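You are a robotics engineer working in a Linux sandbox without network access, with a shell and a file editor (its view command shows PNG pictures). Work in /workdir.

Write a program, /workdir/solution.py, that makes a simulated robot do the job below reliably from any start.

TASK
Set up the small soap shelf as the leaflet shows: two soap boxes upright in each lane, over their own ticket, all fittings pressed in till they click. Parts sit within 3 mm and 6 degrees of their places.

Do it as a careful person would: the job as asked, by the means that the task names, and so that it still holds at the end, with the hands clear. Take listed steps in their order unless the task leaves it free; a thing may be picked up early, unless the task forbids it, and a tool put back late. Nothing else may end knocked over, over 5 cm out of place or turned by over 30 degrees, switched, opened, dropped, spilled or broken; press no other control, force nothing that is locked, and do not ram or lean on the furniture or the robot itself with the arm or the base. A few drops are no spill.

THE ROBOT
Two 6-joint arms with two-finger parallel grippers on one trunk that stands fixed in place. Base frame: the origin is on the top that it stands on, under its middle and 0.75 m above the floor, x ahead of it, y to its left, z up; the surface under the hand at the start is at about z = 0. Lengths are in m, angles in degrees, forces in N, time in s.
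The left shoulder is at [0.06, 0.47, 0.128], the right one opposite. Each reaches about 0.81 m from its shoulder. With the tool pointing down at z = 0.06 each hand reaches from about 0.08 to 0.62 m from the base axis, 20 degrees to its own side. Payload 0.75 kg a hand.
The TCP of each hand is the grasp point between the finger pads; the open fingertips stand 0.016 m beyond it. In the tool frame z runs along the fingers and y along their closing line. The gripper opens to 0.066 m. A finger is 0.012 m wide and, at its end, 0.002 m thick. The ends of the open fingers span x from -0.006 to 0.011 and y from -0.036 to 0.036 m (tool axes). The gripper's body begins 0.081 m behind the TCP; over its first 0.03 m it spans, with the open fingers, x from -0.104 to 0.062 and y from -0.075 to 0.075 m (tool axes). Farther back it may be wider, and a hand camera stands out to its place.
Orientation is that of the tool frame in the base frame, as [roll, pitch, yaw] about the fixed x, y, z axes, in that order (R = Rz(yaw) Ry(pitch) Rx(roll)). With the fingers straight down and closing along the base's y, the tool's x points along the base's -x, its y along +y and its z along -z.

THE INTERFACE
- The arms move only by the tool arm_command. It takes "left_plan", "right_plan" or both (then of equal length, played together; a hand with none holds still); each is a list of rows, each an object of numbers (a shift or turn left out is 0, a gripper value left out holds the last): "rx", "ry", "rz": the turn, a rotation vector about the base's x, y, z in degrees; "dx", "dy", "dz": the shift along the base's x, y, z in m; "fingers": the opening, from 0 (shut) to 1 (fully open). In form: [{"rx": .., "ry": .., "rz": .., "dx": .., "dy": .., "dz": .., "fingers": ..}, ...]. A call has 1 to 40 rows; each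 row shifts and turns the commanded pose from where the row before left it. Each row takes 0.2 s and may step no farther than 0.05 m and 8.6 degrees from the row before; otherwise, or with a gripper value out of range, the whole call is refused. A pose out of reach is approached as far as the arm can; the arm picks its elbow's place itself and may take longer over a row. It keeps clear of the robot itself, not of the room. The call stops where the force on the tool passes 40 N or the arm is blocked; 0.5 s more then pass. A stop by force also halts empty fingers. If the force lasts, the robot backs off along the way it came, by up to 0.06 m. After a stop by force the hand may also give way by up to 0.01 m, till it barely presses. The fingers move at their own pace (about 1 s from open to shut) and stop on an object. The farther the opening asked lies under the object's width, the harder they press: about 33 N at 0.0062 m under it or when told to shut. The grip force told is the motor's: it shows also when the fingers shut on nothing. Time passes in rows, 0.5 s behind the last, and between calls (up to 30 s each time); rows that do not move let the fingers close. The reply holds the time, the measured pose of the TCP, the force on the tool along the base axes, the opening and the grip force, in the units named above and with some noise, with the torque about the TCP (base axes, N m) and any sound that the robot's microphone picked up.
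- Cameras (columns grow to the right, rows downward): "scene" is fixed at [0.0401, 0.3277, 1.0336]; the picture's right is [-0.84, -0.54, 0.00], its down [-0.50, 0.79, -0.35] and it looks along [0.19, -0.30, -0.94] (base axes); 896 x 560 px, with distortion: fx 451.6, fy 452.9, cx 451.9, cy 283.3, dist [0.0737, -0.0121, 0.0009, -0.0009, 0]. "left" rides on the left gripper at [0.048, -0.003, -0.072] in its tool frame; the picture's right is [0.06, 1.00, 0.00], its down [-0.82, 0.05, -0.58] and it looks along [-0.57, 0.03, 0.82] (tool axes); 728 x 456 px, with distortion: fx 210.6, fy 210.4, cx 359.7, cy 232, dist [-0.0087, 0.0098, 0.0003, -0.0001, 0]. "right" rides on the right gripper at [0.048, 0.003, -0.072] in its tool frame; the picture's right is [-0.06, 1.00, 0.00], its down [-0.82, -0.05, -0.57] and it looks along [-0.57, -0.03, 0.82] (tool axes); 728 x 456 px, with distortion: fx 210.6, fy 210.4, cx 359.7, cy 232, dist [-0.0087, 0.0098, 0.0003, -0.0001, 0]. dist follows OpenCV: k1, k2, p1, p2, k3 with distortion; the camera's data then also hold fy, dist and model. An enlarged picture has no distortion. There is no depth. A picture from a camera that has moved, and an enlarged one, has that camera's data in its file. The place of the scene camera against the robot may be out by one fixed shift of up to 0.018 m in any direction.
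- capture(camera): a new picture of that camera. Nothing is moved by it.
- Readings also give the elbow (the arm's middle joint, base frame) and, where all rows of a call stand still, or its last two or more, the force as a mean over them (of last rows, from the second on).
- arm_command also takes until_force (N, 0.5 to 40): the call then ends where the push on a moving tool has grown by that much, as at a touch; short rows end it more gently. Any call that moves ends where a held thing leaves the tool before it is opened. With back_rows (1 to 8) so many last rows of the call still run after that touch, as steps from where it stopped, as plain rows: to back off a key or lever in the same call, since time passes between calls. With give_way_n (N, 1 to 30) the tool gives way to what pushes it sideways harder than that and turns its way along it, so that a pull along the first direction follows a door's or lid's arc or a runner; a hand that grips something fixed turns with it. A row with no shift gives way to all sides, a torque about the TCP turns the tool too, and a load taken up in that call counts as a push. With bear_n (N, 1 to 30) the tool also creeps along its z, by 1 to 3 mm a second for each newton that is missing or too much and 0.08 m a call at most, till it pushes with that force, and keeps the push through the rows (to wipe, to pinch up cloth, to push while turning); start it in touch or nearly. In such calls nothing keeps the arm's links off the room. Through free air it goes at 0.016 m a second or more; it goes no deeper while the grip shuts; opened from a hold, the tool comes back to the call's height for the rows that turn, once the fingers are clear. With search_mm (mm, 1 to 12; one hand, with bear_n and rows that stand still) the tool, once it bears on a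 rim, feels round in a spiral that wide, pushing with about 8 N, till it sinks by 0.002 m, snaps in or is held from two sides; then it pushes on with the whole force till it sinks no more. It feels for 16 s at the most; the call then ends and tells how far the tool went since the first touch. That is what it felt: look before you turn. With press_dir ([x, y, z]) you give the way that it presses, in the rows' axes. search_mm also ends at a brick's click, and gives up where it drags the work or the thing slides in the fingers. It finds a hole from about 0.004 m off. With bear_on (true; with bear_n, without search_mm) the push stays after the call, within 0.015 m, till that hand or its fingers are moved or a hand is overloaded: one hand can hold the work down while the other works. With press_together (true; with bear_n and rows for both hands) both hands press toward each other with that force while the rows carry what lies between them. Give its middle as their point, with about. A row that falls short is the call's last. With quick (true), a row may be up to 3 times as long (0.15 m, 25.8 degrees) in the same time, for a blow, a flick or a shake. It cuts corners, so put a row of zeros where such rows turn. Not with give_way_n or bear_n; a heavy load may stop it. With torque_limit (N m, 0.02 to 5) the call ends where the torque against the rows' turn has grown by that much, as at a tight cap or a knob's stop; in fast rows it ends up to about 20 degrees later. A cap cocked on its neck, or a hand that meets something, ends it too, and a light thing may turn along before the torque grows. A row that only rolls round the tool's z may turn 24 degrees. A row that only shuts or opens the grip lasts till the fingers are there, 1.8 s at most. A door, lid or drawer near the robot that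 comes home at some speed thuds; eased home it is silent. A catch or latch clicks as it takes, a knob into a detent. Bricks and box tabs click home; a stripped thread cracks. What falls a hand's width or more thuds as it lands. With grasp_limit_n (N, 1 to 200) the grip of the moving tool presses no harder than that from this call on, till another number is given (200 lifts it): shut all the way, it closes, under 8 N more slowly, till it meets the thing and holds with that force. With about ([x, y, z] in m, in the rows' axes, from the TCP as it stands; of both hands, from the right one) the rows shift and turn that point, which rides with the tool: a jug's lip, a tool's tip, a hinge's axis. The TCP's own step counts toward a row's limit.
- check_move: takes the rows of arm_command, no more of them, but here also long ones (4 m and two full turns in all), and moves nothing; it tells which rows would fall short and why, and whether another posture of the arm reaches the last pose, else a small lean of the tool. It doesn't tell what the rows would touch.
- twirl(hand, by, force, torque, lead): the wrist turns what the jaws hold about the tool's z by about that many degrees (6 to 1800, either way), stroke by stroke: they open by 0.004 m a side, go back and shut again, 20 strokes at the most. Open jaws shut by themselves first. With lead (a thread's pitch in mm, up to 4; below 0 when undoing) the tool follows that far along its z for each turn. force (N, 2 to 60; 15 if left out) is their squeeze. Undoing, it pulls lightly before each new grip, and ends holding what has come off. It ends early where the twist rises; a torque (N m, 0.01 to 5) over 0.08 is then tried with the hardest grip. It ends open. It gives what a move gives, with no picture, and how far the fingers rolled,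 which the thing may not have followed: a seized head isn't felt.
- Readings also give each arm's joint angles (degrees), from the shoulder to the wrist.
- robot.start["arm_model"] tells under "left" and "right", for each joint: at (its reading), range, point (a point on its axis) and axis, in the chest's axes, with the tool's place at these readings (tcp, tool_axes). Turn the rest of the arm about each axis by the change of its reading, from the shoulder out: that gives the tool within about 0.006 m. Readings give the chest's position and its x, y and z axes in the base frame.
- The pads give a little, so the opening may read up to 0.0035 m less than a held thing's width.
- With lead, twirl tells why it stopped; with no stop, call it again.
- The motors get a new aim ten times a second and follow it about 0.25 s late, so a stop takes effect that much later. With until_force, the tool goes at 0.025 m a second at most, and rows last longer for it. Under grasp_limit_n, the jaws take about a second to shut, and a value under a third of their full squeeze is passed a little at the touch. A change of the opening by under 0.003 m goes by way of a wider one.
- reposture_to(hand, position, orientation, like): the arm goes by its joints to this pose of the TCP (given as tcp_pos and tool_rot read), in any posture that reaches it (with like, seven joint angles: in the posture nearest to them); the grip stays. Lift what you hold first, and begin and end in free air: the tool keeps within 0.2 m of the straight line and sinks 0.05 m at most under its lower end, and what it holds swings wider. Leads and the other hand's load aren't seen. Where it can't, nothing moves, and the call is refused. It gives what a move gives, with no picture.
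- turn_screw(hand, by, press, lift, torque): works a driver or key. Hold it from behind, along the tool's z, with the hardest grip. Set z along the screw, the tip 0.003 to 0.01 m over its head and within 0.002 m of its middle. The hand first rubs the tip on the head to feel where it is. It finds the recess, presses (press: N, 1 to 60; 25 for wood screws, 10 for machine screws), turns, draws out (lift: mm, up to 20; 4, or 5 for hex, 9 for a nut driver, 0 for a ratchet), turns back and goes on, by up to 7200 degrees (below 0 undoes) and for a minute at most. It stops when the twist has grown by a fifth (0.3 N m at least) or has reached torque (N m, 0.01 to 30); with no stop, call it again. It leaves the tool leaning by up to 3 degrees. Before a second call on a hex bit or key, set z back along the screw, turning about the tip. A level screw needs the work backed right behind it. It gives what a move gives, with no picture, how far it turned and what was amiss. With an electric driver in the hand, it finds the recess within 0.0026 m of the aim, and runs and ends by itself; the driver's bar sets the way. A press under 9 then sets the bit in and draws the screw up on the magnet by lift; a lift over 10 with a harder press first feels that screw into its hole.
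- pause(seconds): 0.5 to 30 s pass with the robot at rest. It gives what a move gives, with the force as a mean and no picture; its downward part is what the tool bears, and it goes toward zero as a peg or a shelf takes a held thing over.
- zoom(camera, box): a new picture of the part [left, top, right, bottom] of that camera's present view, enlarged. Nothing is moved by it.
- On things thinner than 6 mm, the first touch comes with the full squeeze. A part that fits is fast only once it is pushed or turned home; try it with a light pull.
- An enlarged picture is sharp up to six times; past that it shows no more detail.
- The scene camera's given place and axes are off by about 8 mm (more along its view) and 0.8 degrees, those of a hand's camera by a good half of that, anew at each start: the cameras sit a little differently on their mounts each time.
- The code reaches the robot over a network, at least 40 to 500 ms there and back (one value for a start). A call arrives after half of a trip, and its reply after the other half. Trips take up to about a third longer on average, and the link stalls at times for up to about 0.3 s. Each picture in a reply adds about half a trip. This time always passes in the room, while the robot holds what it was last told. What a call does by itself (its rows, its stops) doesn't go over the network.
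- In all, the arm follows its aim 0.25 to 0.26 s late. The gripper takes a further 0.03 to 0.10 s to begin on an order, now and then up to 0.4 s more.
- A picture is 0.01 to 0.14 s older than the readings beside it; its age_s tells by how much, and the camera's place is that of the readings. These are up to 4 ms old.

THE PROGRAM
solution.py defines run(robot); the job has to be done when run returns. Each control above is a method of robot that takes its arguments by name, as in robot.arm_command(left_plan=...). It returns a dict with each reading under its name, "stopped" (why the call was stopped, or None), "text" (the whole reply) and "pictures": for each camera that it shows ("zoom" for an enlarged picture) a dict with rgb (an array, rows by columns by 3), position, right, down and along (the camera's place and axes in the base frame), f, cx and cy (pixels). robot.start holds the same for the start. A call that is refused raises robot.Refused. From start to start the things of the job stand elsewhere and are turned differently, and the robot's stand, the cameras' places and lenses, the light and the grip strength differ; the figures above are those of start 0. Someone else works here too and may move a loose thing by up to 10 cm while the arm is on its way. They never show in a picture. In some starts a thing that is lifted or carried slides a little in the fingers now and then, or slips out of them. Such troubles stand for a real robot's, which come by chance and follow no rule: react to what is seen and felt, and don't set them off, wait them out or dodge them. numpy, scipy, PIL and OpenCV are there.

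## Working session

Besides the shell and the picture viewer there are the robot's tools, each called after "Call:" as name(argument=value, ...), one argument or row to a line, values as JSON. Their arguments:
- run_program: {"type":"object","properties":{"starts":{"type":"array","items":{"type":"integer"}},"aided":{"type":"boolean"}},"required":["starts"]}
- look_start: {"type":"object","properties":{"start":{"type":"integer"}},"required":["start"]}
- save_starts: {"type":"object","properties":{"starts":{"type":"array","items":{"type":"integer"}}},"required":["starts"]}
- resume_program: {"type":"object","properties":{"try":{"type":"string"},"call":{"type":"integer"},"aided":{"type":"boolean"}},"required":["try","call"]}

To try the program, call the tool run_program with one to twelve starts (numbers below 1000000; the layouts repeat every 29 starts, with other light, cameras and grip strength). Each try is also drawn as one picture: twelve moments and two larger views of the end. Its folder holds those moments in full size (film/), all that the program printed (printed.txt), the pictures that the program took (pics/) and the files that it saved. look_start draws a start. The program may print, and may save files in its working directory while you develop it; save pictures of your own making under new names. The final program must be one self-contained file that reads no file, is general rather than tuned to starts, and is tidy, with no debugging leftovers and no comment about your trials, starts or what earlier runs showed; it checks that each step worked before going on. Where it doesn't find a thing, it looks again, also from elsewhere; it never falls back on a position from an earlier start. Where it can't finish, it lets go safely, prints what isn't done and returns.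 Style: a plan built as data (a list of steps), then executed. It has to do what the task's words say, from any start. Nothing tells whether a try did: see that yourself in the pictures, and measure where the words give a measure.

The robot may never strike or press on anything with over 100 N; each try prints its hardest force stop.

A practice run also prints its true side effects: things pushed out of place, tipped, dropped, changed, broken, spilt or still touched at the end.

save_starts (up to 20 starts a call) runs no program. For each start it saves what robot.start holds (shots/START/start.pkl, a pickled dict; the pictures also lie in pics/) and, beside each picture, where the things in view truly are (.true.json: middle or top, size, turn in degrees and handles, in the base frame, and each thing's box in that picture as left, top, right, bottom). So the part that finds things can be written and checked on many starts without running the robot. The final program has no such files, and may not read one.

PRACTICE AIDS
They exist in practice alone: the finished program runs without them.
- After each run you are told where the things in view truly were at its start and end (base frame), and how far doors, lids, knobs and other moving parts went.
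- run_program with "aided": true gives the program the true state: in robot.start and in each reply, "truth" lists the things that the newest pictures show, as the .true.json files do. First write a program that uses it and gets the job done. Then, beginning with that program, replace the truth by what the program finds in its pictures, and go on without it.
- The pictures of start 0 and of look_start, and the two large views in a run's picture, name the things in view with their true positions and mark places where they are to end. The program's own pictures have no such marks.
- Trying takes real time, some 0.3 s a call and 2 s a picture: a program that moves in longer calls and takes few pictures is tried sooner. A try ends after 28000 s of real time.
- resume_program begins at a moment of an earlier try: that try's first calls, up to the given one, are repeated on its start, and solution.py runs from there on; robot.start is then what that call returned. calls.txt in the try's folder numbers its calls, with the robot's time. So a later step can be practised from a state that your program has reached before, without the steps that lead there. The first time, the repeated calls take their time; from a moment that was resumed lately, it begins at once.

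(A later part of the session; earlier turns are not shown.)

```bash
cd /workdir; cat src/i_job.py
```

```text
# ---------------------------------------------------------------- the work

# Postures from which each hand looks over its half of the table: waist, radius, tilt and roll.
SWEEP = [(75, 0.38, 5, 0), (42, 0.42, 15, 0), (20, 0.41, 18, 0), (0, 0.40, 20, 0), (14, 0.45, 0, -90),
         (5, 0.38, 5, -90), (8, 0.28, 0, -90), (15, 0.36, 10, 0), (45, 0.31, 0, 0), (88, 0.31, 0, 0),
         (90, 0.32, 0, 165), (55, 0.33, 0, 165), (15, 0.35, 0, 165)]


@dataclass
class Load:
    arm: Arm
    thing: Thing
    grip: Grip
    pose: np.ndarray        # of the part in the tool's frame
    stop_over: list         # the place on the table that it is bound for, if any, with what that is worth
    chances: int = 4        # how often it may still be offered to its place before it is gripped anew
    seen: bool = False      # whether the last picture bore its pose out


def centred(held, grip):
    """A part's pose in the hand, moved to where the shut fingers keep it."""
    return shifted(held, (0, -apply(held, np.array(grip.tips) * MM)[1], 0))


class Job:
    def __init__(self, robot):
        self.arms = [Arm(robot, side) for side in ("left", "right")]
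        for arm in self.arms:
            arm.gains = white_balance(robot.start["pictures"][arm.side]["rgb"])
        self.world = World()
        self.busy = self.arms[0]    # the arm that worked last
        self.focus = None           # where to look after some trouble
        self.attempt = []           # the tool's pose that is being tried, if any
        self.load = None
        self.retreat = None         # in a tight place: the pose to go back to, and how wide to open
        self.done = []

    # getting about

    def travel(self, arm, tool, opening=None):
        """Rise, cross over and come down to a pose; the other arm makes room first."""
        for other in self.arms:
            if other is not arm:
                self.park(other)
        self.cross(arm, tool, opening)

    def cross(self, arm, tool, opening=None):
        load = self.load if self.load and self.load.arm is arm else None
        hand = (round(max(arm.opening, opening or 0)), *((load.thing, load.pose) if load else ()))
        up, down = (climb(self.world, arm, end, *hand) for end in (arm.tool, tool))
        if not (up and down):
            raise NoWay(f"no room for the {arm.side} arm above its work")
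        arm.go(up[1:] + route(self.world, arm, up[-1], down[-1], *hand) + down[-2::-1], opening)

    def park(self, arm):
        if np.abs(arm.read - PARKED).max() > 8 * DEG:
            self.cross(arm, arm.forward(PARKED + arm.offsets))

    # looking

    def sweep(self):
        views = []
        for arm in self.arms:
            self.park(arm)
        for arm in self.arms:
            for waist, radius, tilt, roll in SWEEP:
                facing = rot_z(arm.sign * waist * DEG)
                arm.go([arm.posture(pose(arm.shoulder * (1, 1, 0) + facing @ (radius, 0, 0.23),
                                         facing @ rot_y(-tilt * DEG) @ pointing_down(arm.sign * roll * DEG)))],
                       FULL_OPENING)
                views.append(arm.look())
            arm.go([PARKED])
        return views

    def survey(self):
        """Find the base, calibrate both arms by it, then measure all that stands on the table."""
        world, sightings = self.world, []
        for arm in self.arms:
            arm.go([PARKED])
        views = self.sweep()
        world.base = search_base(views)

        def sight(view):
            view.arm.locate(view)
            if (np.linalg.norm(view.pose[:3, 3] - world.base[:3, 3]) < 0.42
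                    and len(outline_in(view, base_traces(SLOTS), world.base, ())[0]) > 300):
                known = sum(seen[0].arm is view.arm for seen in sightings)
                fit = locate_base(view, world.base, (36 if known < 4 else 20) * MM)
                if fit.support > 0.7:
                    sightings.append(sighting(view, fit))
                    world.base = calibrate(self.arms, world.base, sightings)

        for view in sorted(views, key=lambda view: np.linalg.norm(view.pose[:3, 3] - world.base[:3, 3])):
            sight(view)
        for arm in self.arms:
            arm.looked = [view.read + arm.offsets for view, *_ in sightings if view.arm is arm]
            for view in self.look_at(arm, world.base[:3, 3], 6):
                views.append(view)
                sight(view)
            if sum(view.arm is arm for view, *_ in sightings) < 4:
                raise Trouble(f"the {arm.side} hand does not see the base well enough")
        for view in views:
            view.arm.locate(view)
        world.measure_room(views)
        world.things = list(find_things(views, world.fixed, []))
        world.measure_clutter(views)
        self.search(views)
        self.focus = world.base[:3, 3]

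    def take_in(self, views):
        """Forget the loose things that these pictures show to be gone, and add the new ones."""
        world = self.world

        def borne_out(thing, unseen):
            others = [other for other in world.things if other is not thing]
            return agreement(nearest_views(views, thing.middle), thing, others, unseen)

        world.things = [thing for thing in world.things if thing.fitted or borne_out(thing, 1.0) > 0.6]
        world.carve(views)
        for new in find_changes(views, world.fixed, world.things):
            alike = [thing for thing in world.things if thing.kind is new.kind]
            world.add(new)
            if len(alike) >= new.kind.count:
                world.things.remove(min((thing for thing in alike + [new] if not thing.fitted),
                                        key=lambda thing: borne_out(thing, 0.7)))
        DEV.world(self, views)

    def look_at(self, arm, point, count):
        """Take pictures of a point from some sides that the hand has not seen it from."""
        for q in vantages(self.world, arm, point * (1, 1, 0), count, arm.looked[-12:]):
            arm.looked.append(q)
            try:
                self.travel(arm, arm.forward(q), FULL_OPENING)
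            except NoWay:
                continue
            yield arm.look()

    def look_around(self, point):
        """Take in what stands round a point, and look farther while a part is missing."""
        views = []
        for arms, count in (([self.busy], 4), (self.arms, 5), ([], 0)):
            for arm in arms:
                views += self.look_at(arm, point, count)
            if not arms:
                views += self.sweep()
            self.take_in(views)
            self.search(views)
            if not wanting(self.world.things):
                return

    def search(self, views):
        """Look closely at the places where the colour of a missing part shows in some pictures."""
        world, visited = self.world, []
        for _ in range(3):
            patches = [patch for kind in wanting(world.things) for view in views
                       for patch in blobs(view, kind.colour, world.fixed, world.things)]
            spots = (view.ground(centre, 0.02) for _, view, _, centre in sorted(patches, key=lambda p: -p[0]))
            spot = next((at for at in spots if all(np.linalg.norm(at - other) > 0.06 for other in visited)), None)
            if spot is None:
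                return
            visited.append(spot)
            views += self.look_at(min(self.arms, key=lambda arm: np.linalg.norm(arm.shoulder - spot)), spot, 4)
            self.take_in(views)

    def refit(self, view, thing):
        """Fit a thing that rests on something, near where it is thought to be."""
        traces, hiders = thing.kind.traces, self.world.near(thing.middle, thing)
        rise, tilt = (0.6, 0.7) if thing.upright else (2, 3)
        coarse, fine, fits = (21, 12, 3), (6, 3, 1.5), []
        tries = [(0, [fine]), (0, [coarse, fine])]
        for turn, searches in tries + [(np.pi, [coarse, fine])] * (thing.upright and not thing.kind.two_faced):
            guess = thing.pose @ flat(0, 0, turn)
            for reach, swing, step in searches:
                guess = slide_to_edges([view], traces, guess, hiders, reach * MM, swing * DEG, step * MM)
            prior = spread(np.array((8, 8, rise)) * MM, np.array((tilt, tilt, 8)) * DEG, guess[:3, :3])
            fits.append(fit_edges([view], traces, guess, prior, hiders))
        return max(fits, key=lambda fit: fit.support * (fit.count > 20))

    def measure_load(self, view):
        """See how the part sits between the fingers: as it was gripped, unless it clearly has slid."""
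        load, kind = self.load, self.load.thing.kind
        hiders = self.world.near(view.tool[:3, 3], load.thing, 0.3)
        down = unit(view.tool[2, :3] * (-1, 0, -1)) * MM
        own_colour = np.where(view.mask(kind.colour), 1, -1) * ~view.blind
        if kind is FLAG:        # the slit between the fingers would pass for its stem
            jaws = Solid(fingers(round(view.opening), 1.5).corners / MM)
            view.blind |= view.paint([(Shape([jaws]), view.tool)]) > 0

        def moved(far, turn):
            return pose(TIPS + down * far, rot_y(turn * DEG)) @ pose(-TIPS) @ load.pose

        def fit_from(far, turn, slide, swing, reaches=(3, 2, 1.2, 0.8)):
            held = moved(far, turn)
            prior = spread(np.array((slide, 0.7, slide)) * MM, np.array((1.5, swing, 1.5)) * DEG, held[:3, :3],
                           apply(inverse(held), TIPS))
            return fit_edges([view], kind.traces, view.tool @ held, prior, hiders, reaches)

        def merit(fit):
            at_tips = pose(apply(inverse(load.pose), TIPS))
            shift, turn = apart(view.tool @ load.pose @ at_tips, fit.pose @ at_tips)
            return fit.count * (1.7 - 0.7 / max(fit.support, 0.01) - shift / (70 * MM) - turn / (200 * DEG))

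        broad = load.grip.width > 10        # only then does a slight slide downwards show from above
        fit = fit_from(0 if load.seen else 2, 0, 2.5, 2) if broad else fit_from(0, 0, 0.9, 2)
        if fit.support < 0.8:
            guesses = [(2, 0), (9, 0), (-5, 0)] + [(3, sign * turn) for turn in (12, 25, 40, 60, 88) for sign in (1, -1)]
            slid = max((fit_from(far, turn, 4, 8, (4, 3, 2, 1.2, 0.8)) for far, turn in guesses), key=merit)
            if merit(slid) > merit(fit) + 0.14 * slid.count and slid.support > np.clip(fit.support + 0.3, 0.82, 0.92):
                fit = slid
        DEV.held(view, load, fit)
        load.seen = fit.support > 0.4
        if load.seen:
            load.pose = inverse(view.tool) @ fit.pose
        elif kind is FLAG:      # it has tipped so that its disc hides its foot
            load.pose = max((moved(0, turn) for turn in range(-60, 61, 4)),
                            key=lambda held: (view.paint([(kind.shape, view.tool @ held)]) * own_colour).sum())
        load.thing.pose = view.tool @ load.pose

    def measure_base(self, view):
        """The base's pose as this picture has it, by the empty slots and the fittings."""
        base = self.world.base
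        empty = [step.place[:2] + step.slot for step in PLAN if step.slot and step not in self.done]
        near = self.world.near(base[:3, 3], reach=0.25)
        traces = [outline_in(view, base_traces(empty), base, near)]
        for thing in near:
            if thing.fitted and thing.kind not in BOXES.values():
                point, out, colours = outline_in(view, thing.kind.traces, thing.pose,
                                                 [other for other in near if other is not thing])
                on_base = inverse(base) @ thing.pose
                traces.append((apply(on_base, point), out @ on_base[:3, :3].T, colours))
        prior = spread(0.8 * MM, 0.3 * DEG, about=apply(inverse(base), view.pose[:3, 3]))
        fit = fit_edges([view], lambda eye: traces, base, prior, reaches=(2, 1.2, 0.8))
        DEV.base(view, self, traces, fit)
        return fit.pose if fit.support > 0.45 and fit.count > 30 else base

    # handling

    def follow(self, arm, tool, within, under=0.0):
        """Move carefully to a pose near things, or a little under it, and make sure that nothing was in the way."""
        for _ in range(4):
            arm.go(arm.line(tool), pace=0.015)
            DEV.moved(arm, tool, 'f')
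            miss = apply(arm.tool, TIPS) - apply(tool, TIPS)
            if np.linalg.norm(miss[:2]) < within and abs(miss[2] + under / 2) < within + 0.8 * MM + under / 2:
                return
            if miss[2] > 3.5 * MM and arm.force[2] > 7:
                raise Trouble("the hand has met something on its way down")
        if np.linalg.norm(miss) > 5 * MM:
            raise Trouble("something is in the way of the hand")

    def pick(self, move):
        arm, thing, grip = move.arm, move.thing, move.hold.grip
        self.busy, self.focus, self.attempt = arm, thing.middle, move.take[-1:]
        self.travel(arm, move.take[0], FULL_OPENING)
        view = arm.look()
        fit = self.refit(view, thing)
        DEV.seen(view, self, thing, fit)
        shift, turn = apart(thing.pose, fit.pose)
        change, thing.pose = fit.pose @ inverse(thing.pose), fit.pose
        if fit.support < 0.55 or shift > 12 * MM or turn > 12 * DEG:
            if fit.support < 0.7:
                self.world.things.remove(thing)
            raise Trouble(f"the {thing.kind.name} is not where it was")
        hover, tool = change @ move.take[0], change @ move.take[-1]
        arm.go(arm.line(hover), move.opening, pace=0.02)
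        self.retreat, up = (hover, move.opening), unit((move.take[1] - move.take[2])[:3, 3])
        for height, within in ((24, 3), (9, 2.5), (0, 1.8)):
            self.follow(arm, shifted(tool, up * height * MM), within * MM)
        arm.set_fingers(0)
        DEV.gripped(arm, grip)
        if not grip.least < arm.opening < grip.width + 1.5 + (move.opening - grip.opening) * 0.6:
            raise Trouble(f"the fingers did not close on the {thing.kind.name}")
        held = centred(inverse(arm.tool) @ tool @ inverse(move.hold.tool), grip)
        self.load = Load(arm, thing, grip, held, [] if move.step else [(move.way[-1], -2)])
        if arm.opening > grip.width + 1:
            self.load.chances = 0
            raise Trouble(f"the {thing.kind.name} sits askew between the fingers")
        self.back_off(arm)
        self.attempt = []

    def back_off(self, arm):
        """Leave a tight place the way that the hand came in."""
        if self.retreat:
            (tool, _), self.retreat = self.retreat, None
            first = shifted(arm.tool, (tool[:3, 3] - arm.tool[:3, 3]) * (0, 0, 0.45))
            arm.go(arm.line(first, tool), pace=0.012)

    def put(self, way, step):
        """Set the load down along a way: on the shelf, or without a step on the table."""
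        load = self.load
        arm, thing = load.arm, load.thing
        load.chances -= 1
        self.travel(arm, way[0] @ inverse(load.pose))
        view, planned = arm.look(), load.pose
        self.measure_load(view)
        if step and not load.seen:
            load.chances = 0
            raise Trouble(f"the {thing.kind.name} cannot be made out between the fingers")
        shift, turn = apart(planned @ pose(thing.kind.shape.middle), load.pose @ pose(thing.kind.shape.middle))
        if shift > 5 * MM or turn > 5 * DEG:
            load.chances *= turn < 12 * DEG
            raise Trouble(f"the {thing.kind.name} has slid in the fingers")
        change = self.measure_base(view) @ inverse(self.world.base) if step else np.eye(4)
        tools = [change @ stop @ inverse(load.pose) for stop in way]
        opening = step.opening(load.grip) if step else load.grip.opening
        self.retreat, self.attempt = (tools[0], opening), tools[-1:]
        arm.clicks = []
        try:
            for tool in tools[1:-1]:
                self.follow(arm, tool, (1.3 if step else 3) * MM, 1.4 * MM)
            if step and step.slot:
                self.press(arm, tools[-1])
            elif step:
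                self.stand(arm, tools, step)
            else:
                self.lower(arm, tools[-1], 12 * MM)
        except Trouble:
            if not (step and step.slot and arm.clicked):    # a fitting that has clicked is home all the same
                raise
        arm.release(opening)
        DEV.moved(arm, tools[-1], 'released')
        self.load, self.retreat, thing.pose, self.focus = None, None, way[-1], way[-1][:3, 3]
        hold = Hold(load.grip, inverse(load.pose))
        up = thing.pose[:3, 2] if step else np.array([0, 0, 1.0])
        entry = within_reach(arm, shifted(thing.pose, up * rise(thing.kind, thing.pose, hold)), hold.tool)
        arm.go(arm.line(shifted(arm.tool, (way[1] - way[-1])[:3, 3]), entry @ hold.tool), pace=0.012)
        if step:
            thing.pose = self.world.base @ step.seat
            if step.pull:
                self.draw_up(arm, tools[-1][:3, :3], [change @ thing.pose @ stop for stop in step.pull])
            self.confirm(arm, thing, step)
        self.attempt = []
        if max(rest[2, :3] @ thing.pose[2, :3] for rest in thing.kind.shape.rests) < math.cos(5 * DEG):
            self.world.things.remove(thing)
            raise Trouble(f"the {thing.kind.name} had to be set down on an edge")

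    def draw_up(self, arm, axes, stops):
        """Pull a box with the lower finger of the open hand, while the other passes over it."""
        arm.set_fingers(FULL_OPENING)
        self.retreat = (arm.tool, FULL_OPENING)
        tip = TIPS - (0, np.sign(axes[2, 1]) * FULL_OPENING / 2 * MM, 0)
        try:
            for stop in stops:
                self.follow(arm, pose(stop[:3, 3] - axes @ tip, axes), 1.3 * MM)
        except Trouble as trouble:
            print(f"While drawing a box up: {trouble}.")
            arm.relax()
        self.back_off(arm)

    def stand(self, arm, tools, step):
        """Lower a box on to the deck, and again if it lands beside its place."""
        for within in (0.8, 1.0, 1.2, 1.5, np.inf):
            self.lower(arm, tools[-1], 5 * MM)
            across, along = (apply(arm.tool, TIPS) - apply(tools[-1], TIPS)) @ self.world.base[:3, :2] / MM
            if math.hypot(across, along * (0.4 if step.pull else 1)) < within:
                return
            DEV.log("    again")
            for tool in tools[-3:-1]:
                self.follow(arm, tool, 1.3 * MM, 1.4 * MM)

    def lower(self, arm, tool, within):
        """Bring a part down until it stands."""
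        arm.go(arm.line(raised(tool, -MM)), pace=0.008, touching=True)
        DEV.moved(arm, tool)
        for force in (1.5, 3, 4.5):
            height, pressed = arm.tool[2, 3], arm.force[2] > 10
            if not pressed:
                arm.push(tool, force)
            DEV.moved(arm, tool)
            if pressed or height - MM < arm.tool[2, 3] < tool[2, 3] + 2.5 * MM:
                break
        if apart(arm.tool, tool)[0] > within:
            raise Trouble(f"the {self.load.thing.kind.name} does not come down as it should")
        arm.relax(1.0)
        DEV.moved(arm, tool)

    def press(self, arm, tool):
        """Push a fitting home until it clicks."""
        load, name = self.load, self.load.thing.kind.name
        enough = 17 if load.thing.kind in TICKETS.values() else 9       # a ticket is a tight fit
        sideways = min(55 / load.grip.tips[2], 3)                       # more would turn it in the fingers
        wiggles, force = [0.7 * sideways, sideways], 2
        arm.go(arm.line(tool), pace=0.008, touching=True)
        DEV.moved(arm, tool)
        for _ in range(10):
            miss = apply(arm.tool, TIPS) - apply(tool, TIPS)
            aside, high = np.linalg.norm(miss[:2]) / MM, miss[2] / MM
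            if arm.clicked or arm.force[2] > 25:
                break
            if aside > 5 or high < -7:
                raise Trouble(f"the {name} gives way instead of going in")
            if wiggles and 2.5 < high < 8.5 and arm.force[2] > enough:
                arm.wiggle(wiggles.pop(0))
                DEV.log("    wiggle")
            elif high > 5 and (arm.force[2] > enough + 5 or aside > 3):
                break
            else:
                arm.push(tool, force)
                force += 4
            DEV.moved(arm, tool)
        if not arm.clicked:
            if high > DECK - SEAT + 1:      # higher than the rim can hold it: it hangs lower than it seemed
                load.pose = centred(shifted(load.pose, -arm.tool[2, :3] * (high - DECK + SEAT + 1) * MM), load.grip)
            raise Trouble(f"the {name} has met the rim of its slot" if high > 5 else f"the {name} does not click")
        arm.relax(2.5)
        DEV.moved(arm, tool)

    def confirm(self, arm, thing, step):
        """A fitting must not have popped out again; a box must be seen to stand in its place."""
        if step.slot and not arm.clicked:
            raise Trouble(f"the {thing.kind.name} has popped out again")
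        if not step.slot:
            arm.set_fingers(FULL_OPENING)
            view, others = arm.look(), self.world.near(thing.middle, thing)
            seen = max(agreement([view], Thing(thing.kind, thing.pose @ flat(0, back * MM)), others)
                       for back in (0, 4, 8))
            DEV.check(view, self, thing, seen)
            if seen < 0.55:
                raise Trouble(f"the {thing.kind.name} does not stand in its place")
        thing.fitted = True
        self.done.append(step)

    def get_clear(self):
        """Stop pushing, notice a lost load, and leave any tight place."""
        arm = self.busy
        arm.relax()
        if self.load and arm.opening < self.load.grip.least:
            self.world.things.remove(self.load.thing)
            self.load, self.focus = None, apply(arm.tool, TIPS)
        if not self.load:
            arm.set_fingers(self.retreat[1] if self.retreat else FULL_OPENING)
        self.back_off(arm)

    def recover(self):
        self.get_clear()
        if not self.load:
            self.look_around(self.focus)

    def choose(self, step):
        """The next move; it comes closer to things than usual only if there is no other."""
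        for self.world.caution in (1.0, 0.7, 0.4, 0.1):
            move = step is PLAN[0] and early_move(self.world, self.arms)
            if move := move or next_move(self.world, self.arms, step):
                return move
        raise Trouble(f"no {step.kind.name} can be brought to its place")

    def advance(self, step):
        """Make one move towards a step."""
        load = self.load
        if load:
            goes_on = load.thing.kind is step.kind and not load.stop_over and load.chances > 0
            self.put(*ways_on(self.world, load, step if goes_on else None))
        else:
            self.focus = min((thing.middle for thing in self.world.loose if thing.kind is step.kind),
                             key=lambda middle: np.linalg.norm(middle - self.focus), default=self.focus)
            move = self.choose(step)
            DEV.move(self, step, move)
            self.pick(move)
            self.put(move.way, move.step)

    def carry_out(self, step):
        troubles, shaken = 0, False
        for _ in range(20):
            try:
                if shaken:
                    self.recover()
                shaken = False
                self.advance(step)
            except Trouble as trouble:
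                print(f"At {step}: {trouble}.")
                DEV.trouble(self, trouble)
                self.world.mishaps += self.attempt
                self.attempt, troubles, shaken = [], troubles + 1, True
            if step in self.done:
                return
            if troubles > 9:
                break
        raise Trouble(f"{step} could not be placed")

    def inspect(self):
        """Look the shelf over; a step whose part is not seen in its place is not done."""
        views = list(self.look_at(self.busy, self.world.base[:3, 3], 3))
        for step in PLAN:
            *others, part = sorted(self.world.things, key=lambda thing: -np.linalg.norm(
                (self.world.base @ step.seat - thing.pose)[:3, 3]))
            DEV.log('  inspect', step, round(agreement(views, part, others, 1.0), 2))
            if agreement(views, part, others, 1.0) < (0.2 if step.slot else 0.35):
                self.done.remove(step)

    def let_go(self):
        """Set down what is still held, and bring both hands clear."""
        for _ in range(3):
            try:
                self.get_clear()
                if self.load:
                    self.put(*ways_on(self.world, self.load, None))
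                for arm in self.arms:
                    self.park(arm)
                return
            except Exception as trouble:
                print(f"While letting go: {trouble}.")


def run(robot):
    job = Job(robot)
    try:
        job.survey()
        for step in PLAN:
            job.carry_out(step)
        job.inspect()
    except Exception as trouble:        # whatever it is, the hands must still get clear
        print(f"Giving up: {trouble}.")
        DEV.crash()
    job.let_go()
    for step in PLAN:
        if step not in job.done:
            print(f"Not done: {step}.")
    print(f"{len(job.done)} of {len(PLAN)} parts are in place.")
```

```bash
cd /workdir; cat src/h_plan.py; cat src/g_world.py
```

```text
# ---------------------------------------------------------------- choosing how to move a part

CARRY = 0.12                # height of the fingertips, and of what they hold, on the way
TILTS = np.r_[-90:-20:10, -20:20:5, 20:91:10]
ASIDE = np.array([(0, 0)] + [spot for far in (8, 16, 28, 42) for spot in arc((0, 0), far, 0, 315, 8)]) * MM


@dataclass(frozen=True, eq=False)
class Hold:
    grip: Grip
    tool: np.ndarray        # the tool's pose in the part's frame
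    cost: float = 0.0
    leeway: float = 0.0     # how much of the margins it may use up


@dataclass
class Move:
    arm: Arm
    thing: Thing
    hold: Hold
    take: list              # the tool's poses from above the part down to it
    opening: float          # of the fingers on that way
    way: list               # the part's poses from above its goal down to it
    step: Step = None       # what it completes; none for a stop on the table


@functools.lru_cache(None)
def holds(kind):
    """All the ways to hold a part with nothing but the pads touching it."""
    found = []
    for grip, sign, tilt in itertools.product(kind.grips, (1, -1), TILTS):
        closing = np.eye(3)[grip.axis] * sign
        axes = np.c_[np.cross(closing, grip.along), closing, grip.along] @ rot_y(tilt * DEG)
        tool = pose(np.array(grip.tips) * MM - axes @ TIPS, axes)
        shut, opened = (gap((gripper(opening), tool), (kind.shape, np.eye(4)), 5 * MM)
                        for opening in (grip.width + 4, grip.width + 10))
        if shut > 0.9 * MM:
            eye = apply(tool, CAMERA)
            too_near = np.mean(np.linalg.norm(kind.shape.outline(eye)[0] - eye, axis=1) < NEAREST)
            found.append(Hold(grip, tool, grip.cost + 2 * (1 - opened / (5 * MM)) ** 2 + 6 * too_near ** 2))
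    return found


def suits(hold, rest):
    """Whether a hold comes from above, and clear of the table, when the part lies like this."""
    tool = rest @ hold.tool
    return tool[2, 2] < -0.55 and apply(tool, gripper(hold.grip.opening).corners)[:, 2].min() > 2 * MM


@functools.lru_cache(None)
def stages(kind):
    """The ways to lie from which a part can be stood up: each with the number of moves that this
    takes, and the holds for the first of them."""
    found, left = [(kind.shape.rests[0], 0, [])], kind.shape.rests[1:]
    for moves in (1, 2):
        useful = [hold for hold in holds(kind) if any(suits(hold, rest) for rest, *_ in found)]
        for rest in left:
            if onward := [hold for hold in useful if suits(hold, rest)]:
                found.append((rest, moves, onward))
        left = [rest for rest in left if not any(rest is stage[0] for stage in found)]
    return found


def way_down(kind, placed):
    """The poses of a part on its way down to the table."""
    top = np.ptp(apply(placed, kind.shape.corners)[:, 2])
    return [raised(placed, height) for height in (max(top - 8 * MM, 40 * MM), 20 * MM, 8 * MM, 0)]


def rise(kind, placed, hold):
    """How far the fingers must rise from a hold to be well above the part."""
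    top = apply(placed, kind.shape.corners)[:, 2].max()
    return max(top + 18 * MM - apply(placed @ hold.tool, TIPS)[2], 45 * MM)


def rising(kind, placed, hold, up=(0, 0, 1)):
    return [shifted(placed, np.multiply(up, far)) for far in (rise(kind, placed, hold) / up[2], 20 * MM, 0)]


def strain(arm, tool, fine=True):
    """How awkward a pose is for an arm; infinite out of reach. A stretched arm is poor at fine work."""
    slant = math.degrees(math.acos(min(-tool[2, 2], 1)))
    if slant > 62:
        return np.inf
    q = arm.backward(tool)
    spare = arm.spare(q) / DEG
    if spare < 1.5:
        return np.inf
    return ((slant / 32) ** 2 + max(1 - spare / 14, 0) ** 2 * 2 + (q[5] / np.pi) ** 2 * 0.3
            + fine * (max(62 - q[2] / DEG, 0) / 14) ** 2)


def within_reach(arm, placed, tool):
    """A part's pose, leant towards the shoulder if the arm that holds it needs that."""
    across = np.cross((0, 0, 1), unit((arm.shoulder - placed[:3, 3]) * (1, 1, 0)))
    for lean in (0, 4, 8, 12):
        leant = pose(placed[:3, 3], cv2.Rodrigues(across * lean * DEG)[0] @ placed[:3, :3])
        if arm.backward(leant @ tool)[2] > LOWEST[2] + 12 * DEG:
            break
    return leant


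def squeeze(world, arm, tools, opening, ignore, leeway):
    """How cramped some poses are; infinite where one of them touches."""
    least = 8 * MM
    for tool in tools:
        least = min(least, world.arm_clearance(arm, arm.backward(tool), opening, ignore))
        if least < -leeway:
            return np.inf
    return (1 - least / (8 * MM)) ** 2 * 2


def climb(world, arm, tool, opening, thing=None, held=None):
    """Postures from a pose up to carrying height, as steep as reach and room allow; none if it is shut in."""
    lowest = apply(tool, TIPS)[2] if held is None else apply(tool @ held, thing.kind.shape.corners)[:, 2].min()
    path, height = [arm.backward(tool)], max(CARRY - lowest, 0)
    needed = min(world.arm_clearance(arm, path[0], opening, thing, held), 0) - 0.1 * MM
    count = int(np.ceil(height / (25 * MM)))
    for _ in range(count):
        for aside in ASIDE:
            higher = shifted(tool, (*aside, height / count))
            q = arm.backward(higher)
            if arm.spare(q) > DEG and world.arm_clearance(arm, q, opening, thing, held) > needed:
                break
        else:
            return None
        path, tool = path + [q], higher
    return path


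class Option:
    """A hold at one end of a move. Whether it has room is worked out only when asked."""

    def __init__(self, world, arm, thing, hold, way, opening, extra=0.0):
        self.world, self.arm, self.thing, self.hold = world, arm, thing, hold
        self.way, self.opening = way, opening
        tool = way[-1] @ hold.tool
        self.strain = strain(arm, tool)
        if self.strain < np.inf:
            self.way = [within_reach(arm, way[0], hold.tool), *way[1:]]
            self.strain = max(self.strain, *(strain(arm, stop @ hold.tool, False) for stop in self.way[:2]))
            self.strain += hold.cost / 2 + extra + 1.5 * sum(
                np.less(apart(tool, mishap), (25 * MM, 14 * DEG)).all() for mishap in world.mishaps)

    def cost(self):
        tools = [stop @ self.hold.tool for stop in self.way[::-1]]
        cost = self.strain + squeeze(self.world, self.arm, tools, self.opening, self.thing, self.hold.leeway)
        free = cost < np.inf and climb(self.world, self.arm, tools[-1], self.opening, self.thing,
                                       inverse(self.hold.tool))
        return cost if free else np.inf


def take_options(world, arms, thing, placed):
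    """Ways to take a part; where they are poor, also with the fingers leaning, which tip it a little."""
    options, top = [], apply(placed, thing.kind.shape.corners)[:, 2].max()
    for leans in ((0,), (-8, 8), (-16, 16), (-22, 22)):
        for arm, hold, lean in itertools.product(arms, holds(thing.kind), leans):
            grip = hold.grip
            tips, axis = np.array(grip.tips) * MM, np.cross(placed[2, :3], np.eye(3)[grip.axis])
            tipped = placed @ pose(tips) @ from_twist(np.r_[0, 0, 0, axis * lean * DEG]) @ pose(-tips)
            opening = grip.opening + 2 * round((top - apply(placed, tips)[2]) / MM * abs(lean) * DEG)
            up = unit((0, 0, 1) - placed[:3, grip.axis] * placed[2, grip.axis])
            if (tipped @ hold.tool)[2, 2] < -0.4 and up[2] > 0.6 and opening <= FULL_OPENING:
                options.append(Option(world, arm, thing, hold, rising(thing.kind, tipped, hold, up), opening,
                                      abs(lean) / 6))
        options = [option for option in options if option.strain < np.inf]
        if cheapest([[option] for option in options], 2.5)[1]:
            break
    return options


def seat_options(world, arms, thing, step, choice):
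    turns = [np.eye(4)] + [flat(0, 0, np.pi)] * thing.kind.two_faced
    options = (Option(world, arm, thing, hold, [world.base @ step.seat @ stop @ turn for stop in step.way],
                      step.opening(hold.grip))
               for arm in arms for hold in choice for turn in turns)
    return [option for option in options if option.strain < np.inf]


def pairs(takes, puts):
    """The moves that use one arm and one hold at both ends."""
    by_hold = {}
    for put in puts:
        by_hold.setdefault((put.arm, put.hold), []).append(put)
    return [(take, put) for take in takes for put in by_hold.get((take.arm, take.hold), ())]


def cheapest(chains, limit=np.inf):
    """The chain of options that costs least, with its cost."""
    best = (limit, None)
    for bound, chain in sorted(((sum(o.strain for o in chain), chain) for chain in chains),
                               key=lambda item: item[0]):
        if bound >= best[0]:
            break
        for option in chain:
            bound += option.cost - option.strain
            if bound >= best[0]:
                break
        else:
            best = (bound, chain)
    return best


def free_places(world, thing):
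    """Where on the table a thing could stand, each with how crowded it is there."""
    spots = np.array(list(itertools.product(np.arange(0.14, 0.6, 0.04), np.arange(-0.38, 0.4, 0.04), [0])))
    room = np.full(len(spots), 0.09)
    for shape, placed in world.fixed + [other.body for other in world.things if other is not thing]:
        room = np.minimum(room, shape.distance(apply(inverse(placed), spots + (0, 0, CELL))))
    return [(flat(x, y, yaw * DEG), (0.09 - free) * 20)
            for (x, y, _), free in zip(spots, room) if free > 0.03 for yaw in range(0, 360, 30)]


def best_of(options, count, limit):
    chosen = []
    for option in sorted(options, key=lambda option: option.strain):
        if len(chosen) < count and option.strain < limit and option.cost < limit:
            chosen.append(option)
    return chosen


def stop_over(world, later, thing, takes, rest, onward, limit, keep_off):
    """The cheapest move to the table after which one of the onward holds can take the part later on."""
    ranked = []
    for spot, crowding in free_places(world, thing) if takes and onward else ():
        if keep_off is None or np.linalg.norm(spot[:3, 3] - keep_off) > 0.17:
            placed = spot @ rest
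            first = min(take.cost + strain(take.arm, placed @ take.hold.tool) for take in takes)
            if first < limit:
                second = min(cost + strain(arm, placed @ hold.tool) for arm, hold, cost in onward)
                ranked.append((crowding + first + second, crowding, placed))
    best = (limit, None)
    for rank, (bound, crowding, placed) in enumerate(sorted(ranked, key=lambda item: item[0])[:600]):
        if bound >= best[0] - 0.3 or (best[1] and rank > 60):
            break
        if world.clearance((thing.kind.shape, raised(placed, MM)), thing, table=False) < 12 * MM:
            continue
        down = way_down(thing.kind, placed)
        first, chain = cheapest(pairs(takes, [
            Option(world, take.arm, thing, take.hold, down, take.hold.grip.opening, crowding)
            for take in takes]), best[0])
        if chain:
            second, goes_on = cheapest(
                ([Option(later, arm, thing, hold, rising(thing.kind, placed, hold), hold.grip.opening, cost)]
                 for arm, hold, cost in onward), best[0] - first)
            if goes_on:
                best = (first + second, as_move(*chain))
    return best


def relay(world, later, arms, thing, step, limit, keep_off=None):
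    """The cheapest move to a stop on the table from which a part can later go to its place.

    A fallen part that cannot be stood up at once is turned part of the way."""
    takes, best = take_options(world, arms, thing, thing.pose), (limit, None)
    for rest, moves, choice in stages(thing.kind)[:1 if thing.upright else None]:
        if moves:
            onward = [(arm, hold, 5 * moves) for arm in arms for hold in choice]
        else:
            onward = [(arm, put.hold, put.cost) for arm in arms for put in best_of(
                seat_options(later, [arm], thing, step, holds(thing.kind)), 5, limit)]
        fitting = best_of([take for take in takes if suits(take.hold, rest)], 14, limit)
        best = min(best, stop_over(world, later, thing, fitting, rest, onward, best[0], keep_off),
                   key=lambda found: found[0])
    return best


def as_move(take, put, step=None):
    return Move(take.arm, take.thing, take.hold, [stop @ take.hold.tool for stop in take.way],
                take.opening, put.way, step)


def easiest_take(world, arms, thing):
    return cheapest([option] for option in take_options(world, arms, thing, thing.pose))[0]


def fetching(world, arms, thing, limit, keep_off=None):
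    """A move that brings a part to where it is easy to take when its turn comes."""
    step, later = world.at_turn_of(thing.kind)
    return relay(world, later, arms, thing, step, limit, keep_off)[1]


def early_move(world, arms):
    """A move for a part that the shelf would hem in before its turn, if there is one."""
    for thing in world.loose:
        then = easiest_take(world.at_turn_of(thing.kind)[1], arms, thing)
        if then > 4 and then > easiest_take(world, arms, thing) + 2:
            move = fetching(world, arms, thing, 20)
            if move:
                return move


def next_move(world, arms, step):
    """The best move towards a step: straight to its place, to a stop on the table, or making room."""
    parts = [thing for thing in world.loose if thing.kind is step.kind]
    parts = [thing for thing in parts if gap(thing.body, (BASE, world.base)) < 3 * MM
             or thing.middle[2] > 0.055 or not thing.upright] or parts
    cost, chain = cheapest([pair for thing in parts if thing.upright for pair in pairs(
        take_options(world, arms, thing, thing.pose), seat_options(world, arms, thing, step, holds(step.kind)))])
    move = chain and as_move(*chain, step)
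    for thing in parts:
        if cost > 4:
            longer, first = relay(world, world, arms, thing, step, min(cost - 2, 20))
            if first:
                cost, move = longer + 2, first
    for thing in parts:
        for other in sorted(world.loose, key=lambda other: np.linalg.norm(other.middle - thing.middle))[1:5]:
            if not move and easiest_take(
                    world.having([t for t in world.things if t is not other]), arms, thing) < np.inf:
                move = fetching(world, arms, other, 20, thing.middle)
    return move


def tipped_for(hold, kind, rest, angle):
    """A way to lie, tipped up on an edge so that the fingers point more steeply down."""
    axis = unit(np.cross((rest @ hold.tool)[:3, 2], (0, 0, -1)))
    placed = from_twist(np.r_[0, 0, 0, axis * angle]) @ rest
    return raised(placed, -apply(placed, kind.shape.corners)[:, 2].min())


def ways_on(world, load, step):
    """The way for a part that is in the hand already: to a step's place, or else to the table.

    If it sits so crookedly that it cannot be laid flat, it is set down on an edge."""
    arm, thing, kind = load.arm, load.thing, load.thing.kind
    hold = Hold(load.grip, inverse(load.pose), leeway=1.5 * MM)
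    if step:
        _, chain = cheapest([option] for option in seat_options(world, [arm], thing, step, [hold]))
        if chain:
            return chain[0].way, step
    for angle in np.arange(0, 70, 10) * DEG:
        rests = [(tipped_for(hold, kind, rest, angle), moves) for rest, moves, _ in stages(kind)]
        places = [(spot @ rest, crowding + 5 * moves) for rest, moves in rests if suits(hold, rest)
                  for spot, crowding in free_places(world, thing)]
        _, chain = cheapest(
            [Option(world, arm, thing, hold, way_down(kind, placed), load.grip.opening, cost)]
            for placed, cost in places + load.stop_over
            if world.clearance((kind.shape, raised(placed, MM)), thing, table=False) > 12 * MM)
        if chain:
            return chain[0].way, None
    raise Trouble(f"there is no room to set the {kind.name} down")


def route(world, arm, start, goal, opening, thing=None, held=None):
    """Postures that lead from one to another clear of everything, as directly as can be."""
    def room(path):
        least = 0.02
        for a, b in zip(path, path[1:]):
            for q in np.linspace(a, b, int(np.abs((b - a) * (2, 2, 2, 1, 1, 0.5)).max() / (6 * DEG)) + 2)[1:-1]:
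                least = min(least, world.arm_clearance(arm, q, opening, thing, held))
        return least

    def drawn_in(q):
        return np.r_[q[0], PARKED[1:5], q[5]]

    middle = (start + goal) / 2
    paths = [[start, goal], [start, arm.backward(raised(arm.forward(middle), 0.04)), goal],
             [start, middle - (12 * DEG, 0, 0, 0, 0, 0), goal],
             [start, drawn_in(middle), goal], [start, drawn_in(start), drawn_in(goal), goal]]
    rooms = []
    for path in paths:
        rooms.append(room(path) if min(map(arm.spare, path[1:-1]), default=1) > 0 else -1)
        if rooms[-1] > 8 * MM:
            break
    if max(rooms) < min(world.arm_clearance(arm, start, opening, thing, held), 0) - 4 * MM:
        raise NoWay(f"no free way for the {arm.side} arm")
    return paths[int(np.argmax(rooms))][1:]


def vantages(world, arm, target, count, besides=()):
    """Some postures, unlike each other and those besides, from which the camera sees a point."""
    found = []
    for yaw, tilt, lean, side, far in itertools.product(
            range(0, 360, 24), (-30, -15, 0, 20), (-15, 0, 15), (-0.6, 0, 0.6), (0.24, 0.3)):
        axes = pointing_down(yaw * DEG, tilt * DEG, lean * DEG)
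        tool = pose(target - axes @ apply(arm.mount, unit(np.array([side, -0.55, 1])) * far), axes)
        if tool[2, 3] > CARRY + 0.03 and arm.spare(q := arm.backward(tool)) > 5 * DEG:
            found.append(q)
    chosen = []
    while found and len(chosen) < count:
        others = np.array([*besides, *chosen] or [PARKED])
        unlike = np.linalg.norm((np.array(found)[:, None] - others) * (2, 2, 2, 2, 2, 0.6), axis=2).min(1)
        q = found.pop(int(unlike.argmax()))
        if world.arm_clearance(arm, q, FULL_OPENING) > 15 * MM:
            chosen.append(q)
    return sorted(chosen, key=lambda q: q[5])
# ---------------------------------------------------------------- what stands on the table

CELL = 5 * MM
CELL_X, CELL_Y, CELL_Z = (np.arange(*span, CELL) for span in ((-0.06, 0.86), (-0.7, 0.86), (0, 0.15)))
CELLS = np.stack(np.meshgrid(CELL_X, CELL_Y, [0.0], indexing="ij"), -1)[:, :, 0]
STAND = Shape(
    [prism(arc((0, 0), 55, 0, 315, 8), (0, 60), 2), block((-200, 32), both(32), (0, 600))]
    + [solid for y in both(SHOULDER[1] / MM) for solid in (
        prism(arc((SHOULDER[0] / MM, y), 108, 22.5, 337.5, 8), (0, 22), 2),
        prism(arc((SHOULDER[0] / MM, y), 96, 22.5, 337.5, 8), (0, 160), 2))], spacing=12 * MM)


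def room(near, right, back, left, foot, span):
    """The table's two free edges, the two walls, and the leaflet that leans back from its foot (mm)."""
    return Shape([block((-300, near), (-900, left), (0, 35)), block((-300, back), (-900, right), (0, 35)),
                  block((back, back + 100), (-900, left), (0, 700)),
                  block((-300, back), (left, left + 100), (0, 700)),
                  prism([(foot, 0), (foot + 140, 265), (back, 265), (back, 0)], span, 1)], spacing=12 * MM)


def table_counts(views, points):
    """In how many pictures the table shows at each point, or behind it."""
    counts = np.zeros(points.shape[:-1], int)
    for view in views:
        pixels = view.project(points)
        near = np.linalg.norm(points - view.pose[:3, 3], axis=-1) < 0.7
        counts += near & view.sees(pixels) & pick_pixels(~grown(~view.mask("table"), 1), pixels)
    return counts


def bare_cells(views):
    return cv2.morphologyEx(np.uint8(table_counts(views, CELLS) > 0), cv2.MORPH_OPEN, np.ones((3, 3))) > 0


class World:
    """The room, the base and the parts, as far as they are known."""

    def __init__(self):
        self.room = room(-30, -600, 630, 585, 440, (-300, 350))     # what is safe until it is seen
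        self.base, self.things = None, []
        self.clutter = np.zeros((0, 3))
        self.caution = 1.0                                  # the share of the usual margins that is kept
        self.mishaps = []                                   # the tool's poses at which a move has failed

    @property
    def fixed(self):
        base = [] if self.base is None else [(BASE, self.base)]
        return [(self.room, np.eye(4)), (STAND, np.eye(4))] + base

    @property
    def loose(self):
        return [thing for thing in self.things if not thing.fitted]

    def near(self, point, besides=None, reach=0.2):
        return [thing for thing in self.things
                if thing is not besides and np.linalg.norm(thing.middle - point) < reach]

    def add(self, thing):
        """Take in a part that is found late, and so was taken for clutter."""
        self.things.append(thing)
        self.clutter = self.clutter[thing.kind.shape.distance(apply(inverse(thing.pose), self.clutter)) > 0.03]

    def having(self, things):
        other = copy.copy(self)
        other.things = things
        return other

    def at_turn_of(self, kind):
        """The last step for a kind of part, and the world as it will be by then."""
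        index = max(k for k, step in enumerate(PLAN) if step.kind is kind)
        left = [thing for thing in self.loose if any(step.kind is thing.kind for step in PLAN[index:])]
        return PLAN[index], self.having(
            left + [Thing(step.kind, self.base @ step.seat, True) for step in PLAN[:index]])

    def measure_room(self, views):
        """The walls and the leaflet stand where the bare table ends."""
        bare = bare_cells(views)
        across = np.where(bare, CELL_Y, 0)[(CELL_X > 0.25) & (CELL_X < 0.6)]
        right, left = np.median(across.min(1)) + 0.06, np.median(across.max(1))
        ends = np.where(bare, CELL_X[:, None], 0).max(0)
        within = (CELL_Y > -0.45) & (CELL_Y < left - 0.05)
        near = np.median(np.where(bare, CELL_X[:, None], 0).min(0)[within]) + 0.02
        back = np.percentile(ends[within], 75)
        short = np.r_[0, within & (ends < back - 0.1), 0]
        runs = np.flatnonzero(np.diff(short)).reshape(-1, 2)
        first, last = max(runs, key=lambda run: run[1] - run[0], default=(0, 1))
        self.room = room(*np.array([near, right, back, left, np.percentile(ends[first:last], 70)]) / MM,
                         CELL_Y[[first, last]] / MM)

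    def measure_clutter(self, views):
        """Whatever else hides the table is in the way too."""
        bodies = self.fixed + [thing.body for thing in self.things]
        hidden = np.zeros(CELLS.shape[:2], int)
        for view in views:
            pixels = view.project(CELLS)
            hidden += view.sees(pixels) & ~pick_pixels(grown(view.paint(bodies), 3), pixels)
        spots = CELLS[cv2.morphologyEx(np.uint8((hidden > 1) & ~bare_cells(views)), cv2.MORPH_OPEN,
                                       np.ones((2, 2))) > 0]
        for shape, placed in bodies:
            spots = spots[shape.distance(apply(inverse(placed), spots + (0, 0, CELL))) > 0.02]
        self.clutter = (spots[:, None] + CELL_Z[:, None] * (0, 0, 1)).reshape(-1, 3)
        self.carve(views)

    def carve(self, views):
        """There is no clutter where a view of the table passes, and none that floats."""
        points = self.clutter[table_counts(views, self.clutter) == 0]
        cells = tuple(np.rint((points - CELLS[0, 0]) / CELL).astype(int).T)
        filled = np.zeros((len(CELL_X), len(CELL_Y), len(CELL_Z)), bool)
        filled[cells] = True
        heaps = label(filled, np.ones((3, 3, 3)))[0]
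        self.clutter = points[np.isin(heaps[cells], heaps[..., 0])]

    def clearance(self, body, ignore=None, table=True):
        """How much room a placed shape has beyond the margin that each neighbour calls for."""
        shape, placed = body
        margins = zip(self.fixed, (10 * MM, 8 * MM, 1 * MM))
        margins = [*margins, *((thing.body, (1 if thing.fitted else 4) * MM)
                               for thing in self.things if thing is not ignore)]
        least = min(gap(body, other) - margin * self.caution for other, margin in margins)
        if table:
            least = min(least, apply(placed, shape.corners)[:, 2].min() - 2 * MM)
        near = self.clutter[(np.abs(self.clutter - placed[:3, 3]) < 0.2).all(1)]
        return min(least, shape.nearest(apply(inverse(placed), near), 0.03) - 6 * MM * self.caution)

    def arm_clearance(self, arm, q, opening, ignore=None, held=None):
        """The same for an arm, whose gripper must also keep off its links.

        With held, the part that is ignored is in the hand, at that pose in the tool's frame."""
        tool, (elbow, corner) = arm.forward(q), arm.elbow(q)
        wrist = tool[:3, 3] - tool[:3, 2] * HAND
        links = np.vstack([np.linspace(arm.shoulder, elbow, 10),
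                           np.linspace(elbow, wrist + unit(elbow - wrist) * 0.105, 8)])
        hand = gripper(opening)
        bodies = [(hand, tool)] + ([] if held is None else [(ignore.kind.shape, tool @ held)])
        return min(*(self.clearance(body, ignore) for body in bodies),
                   self.room.nearest(np.r_[links, [corner]], 0.1) - 0.045,
                   hand.nearest(apply(inverse(tool), links), 0.1) - 0.025)
```

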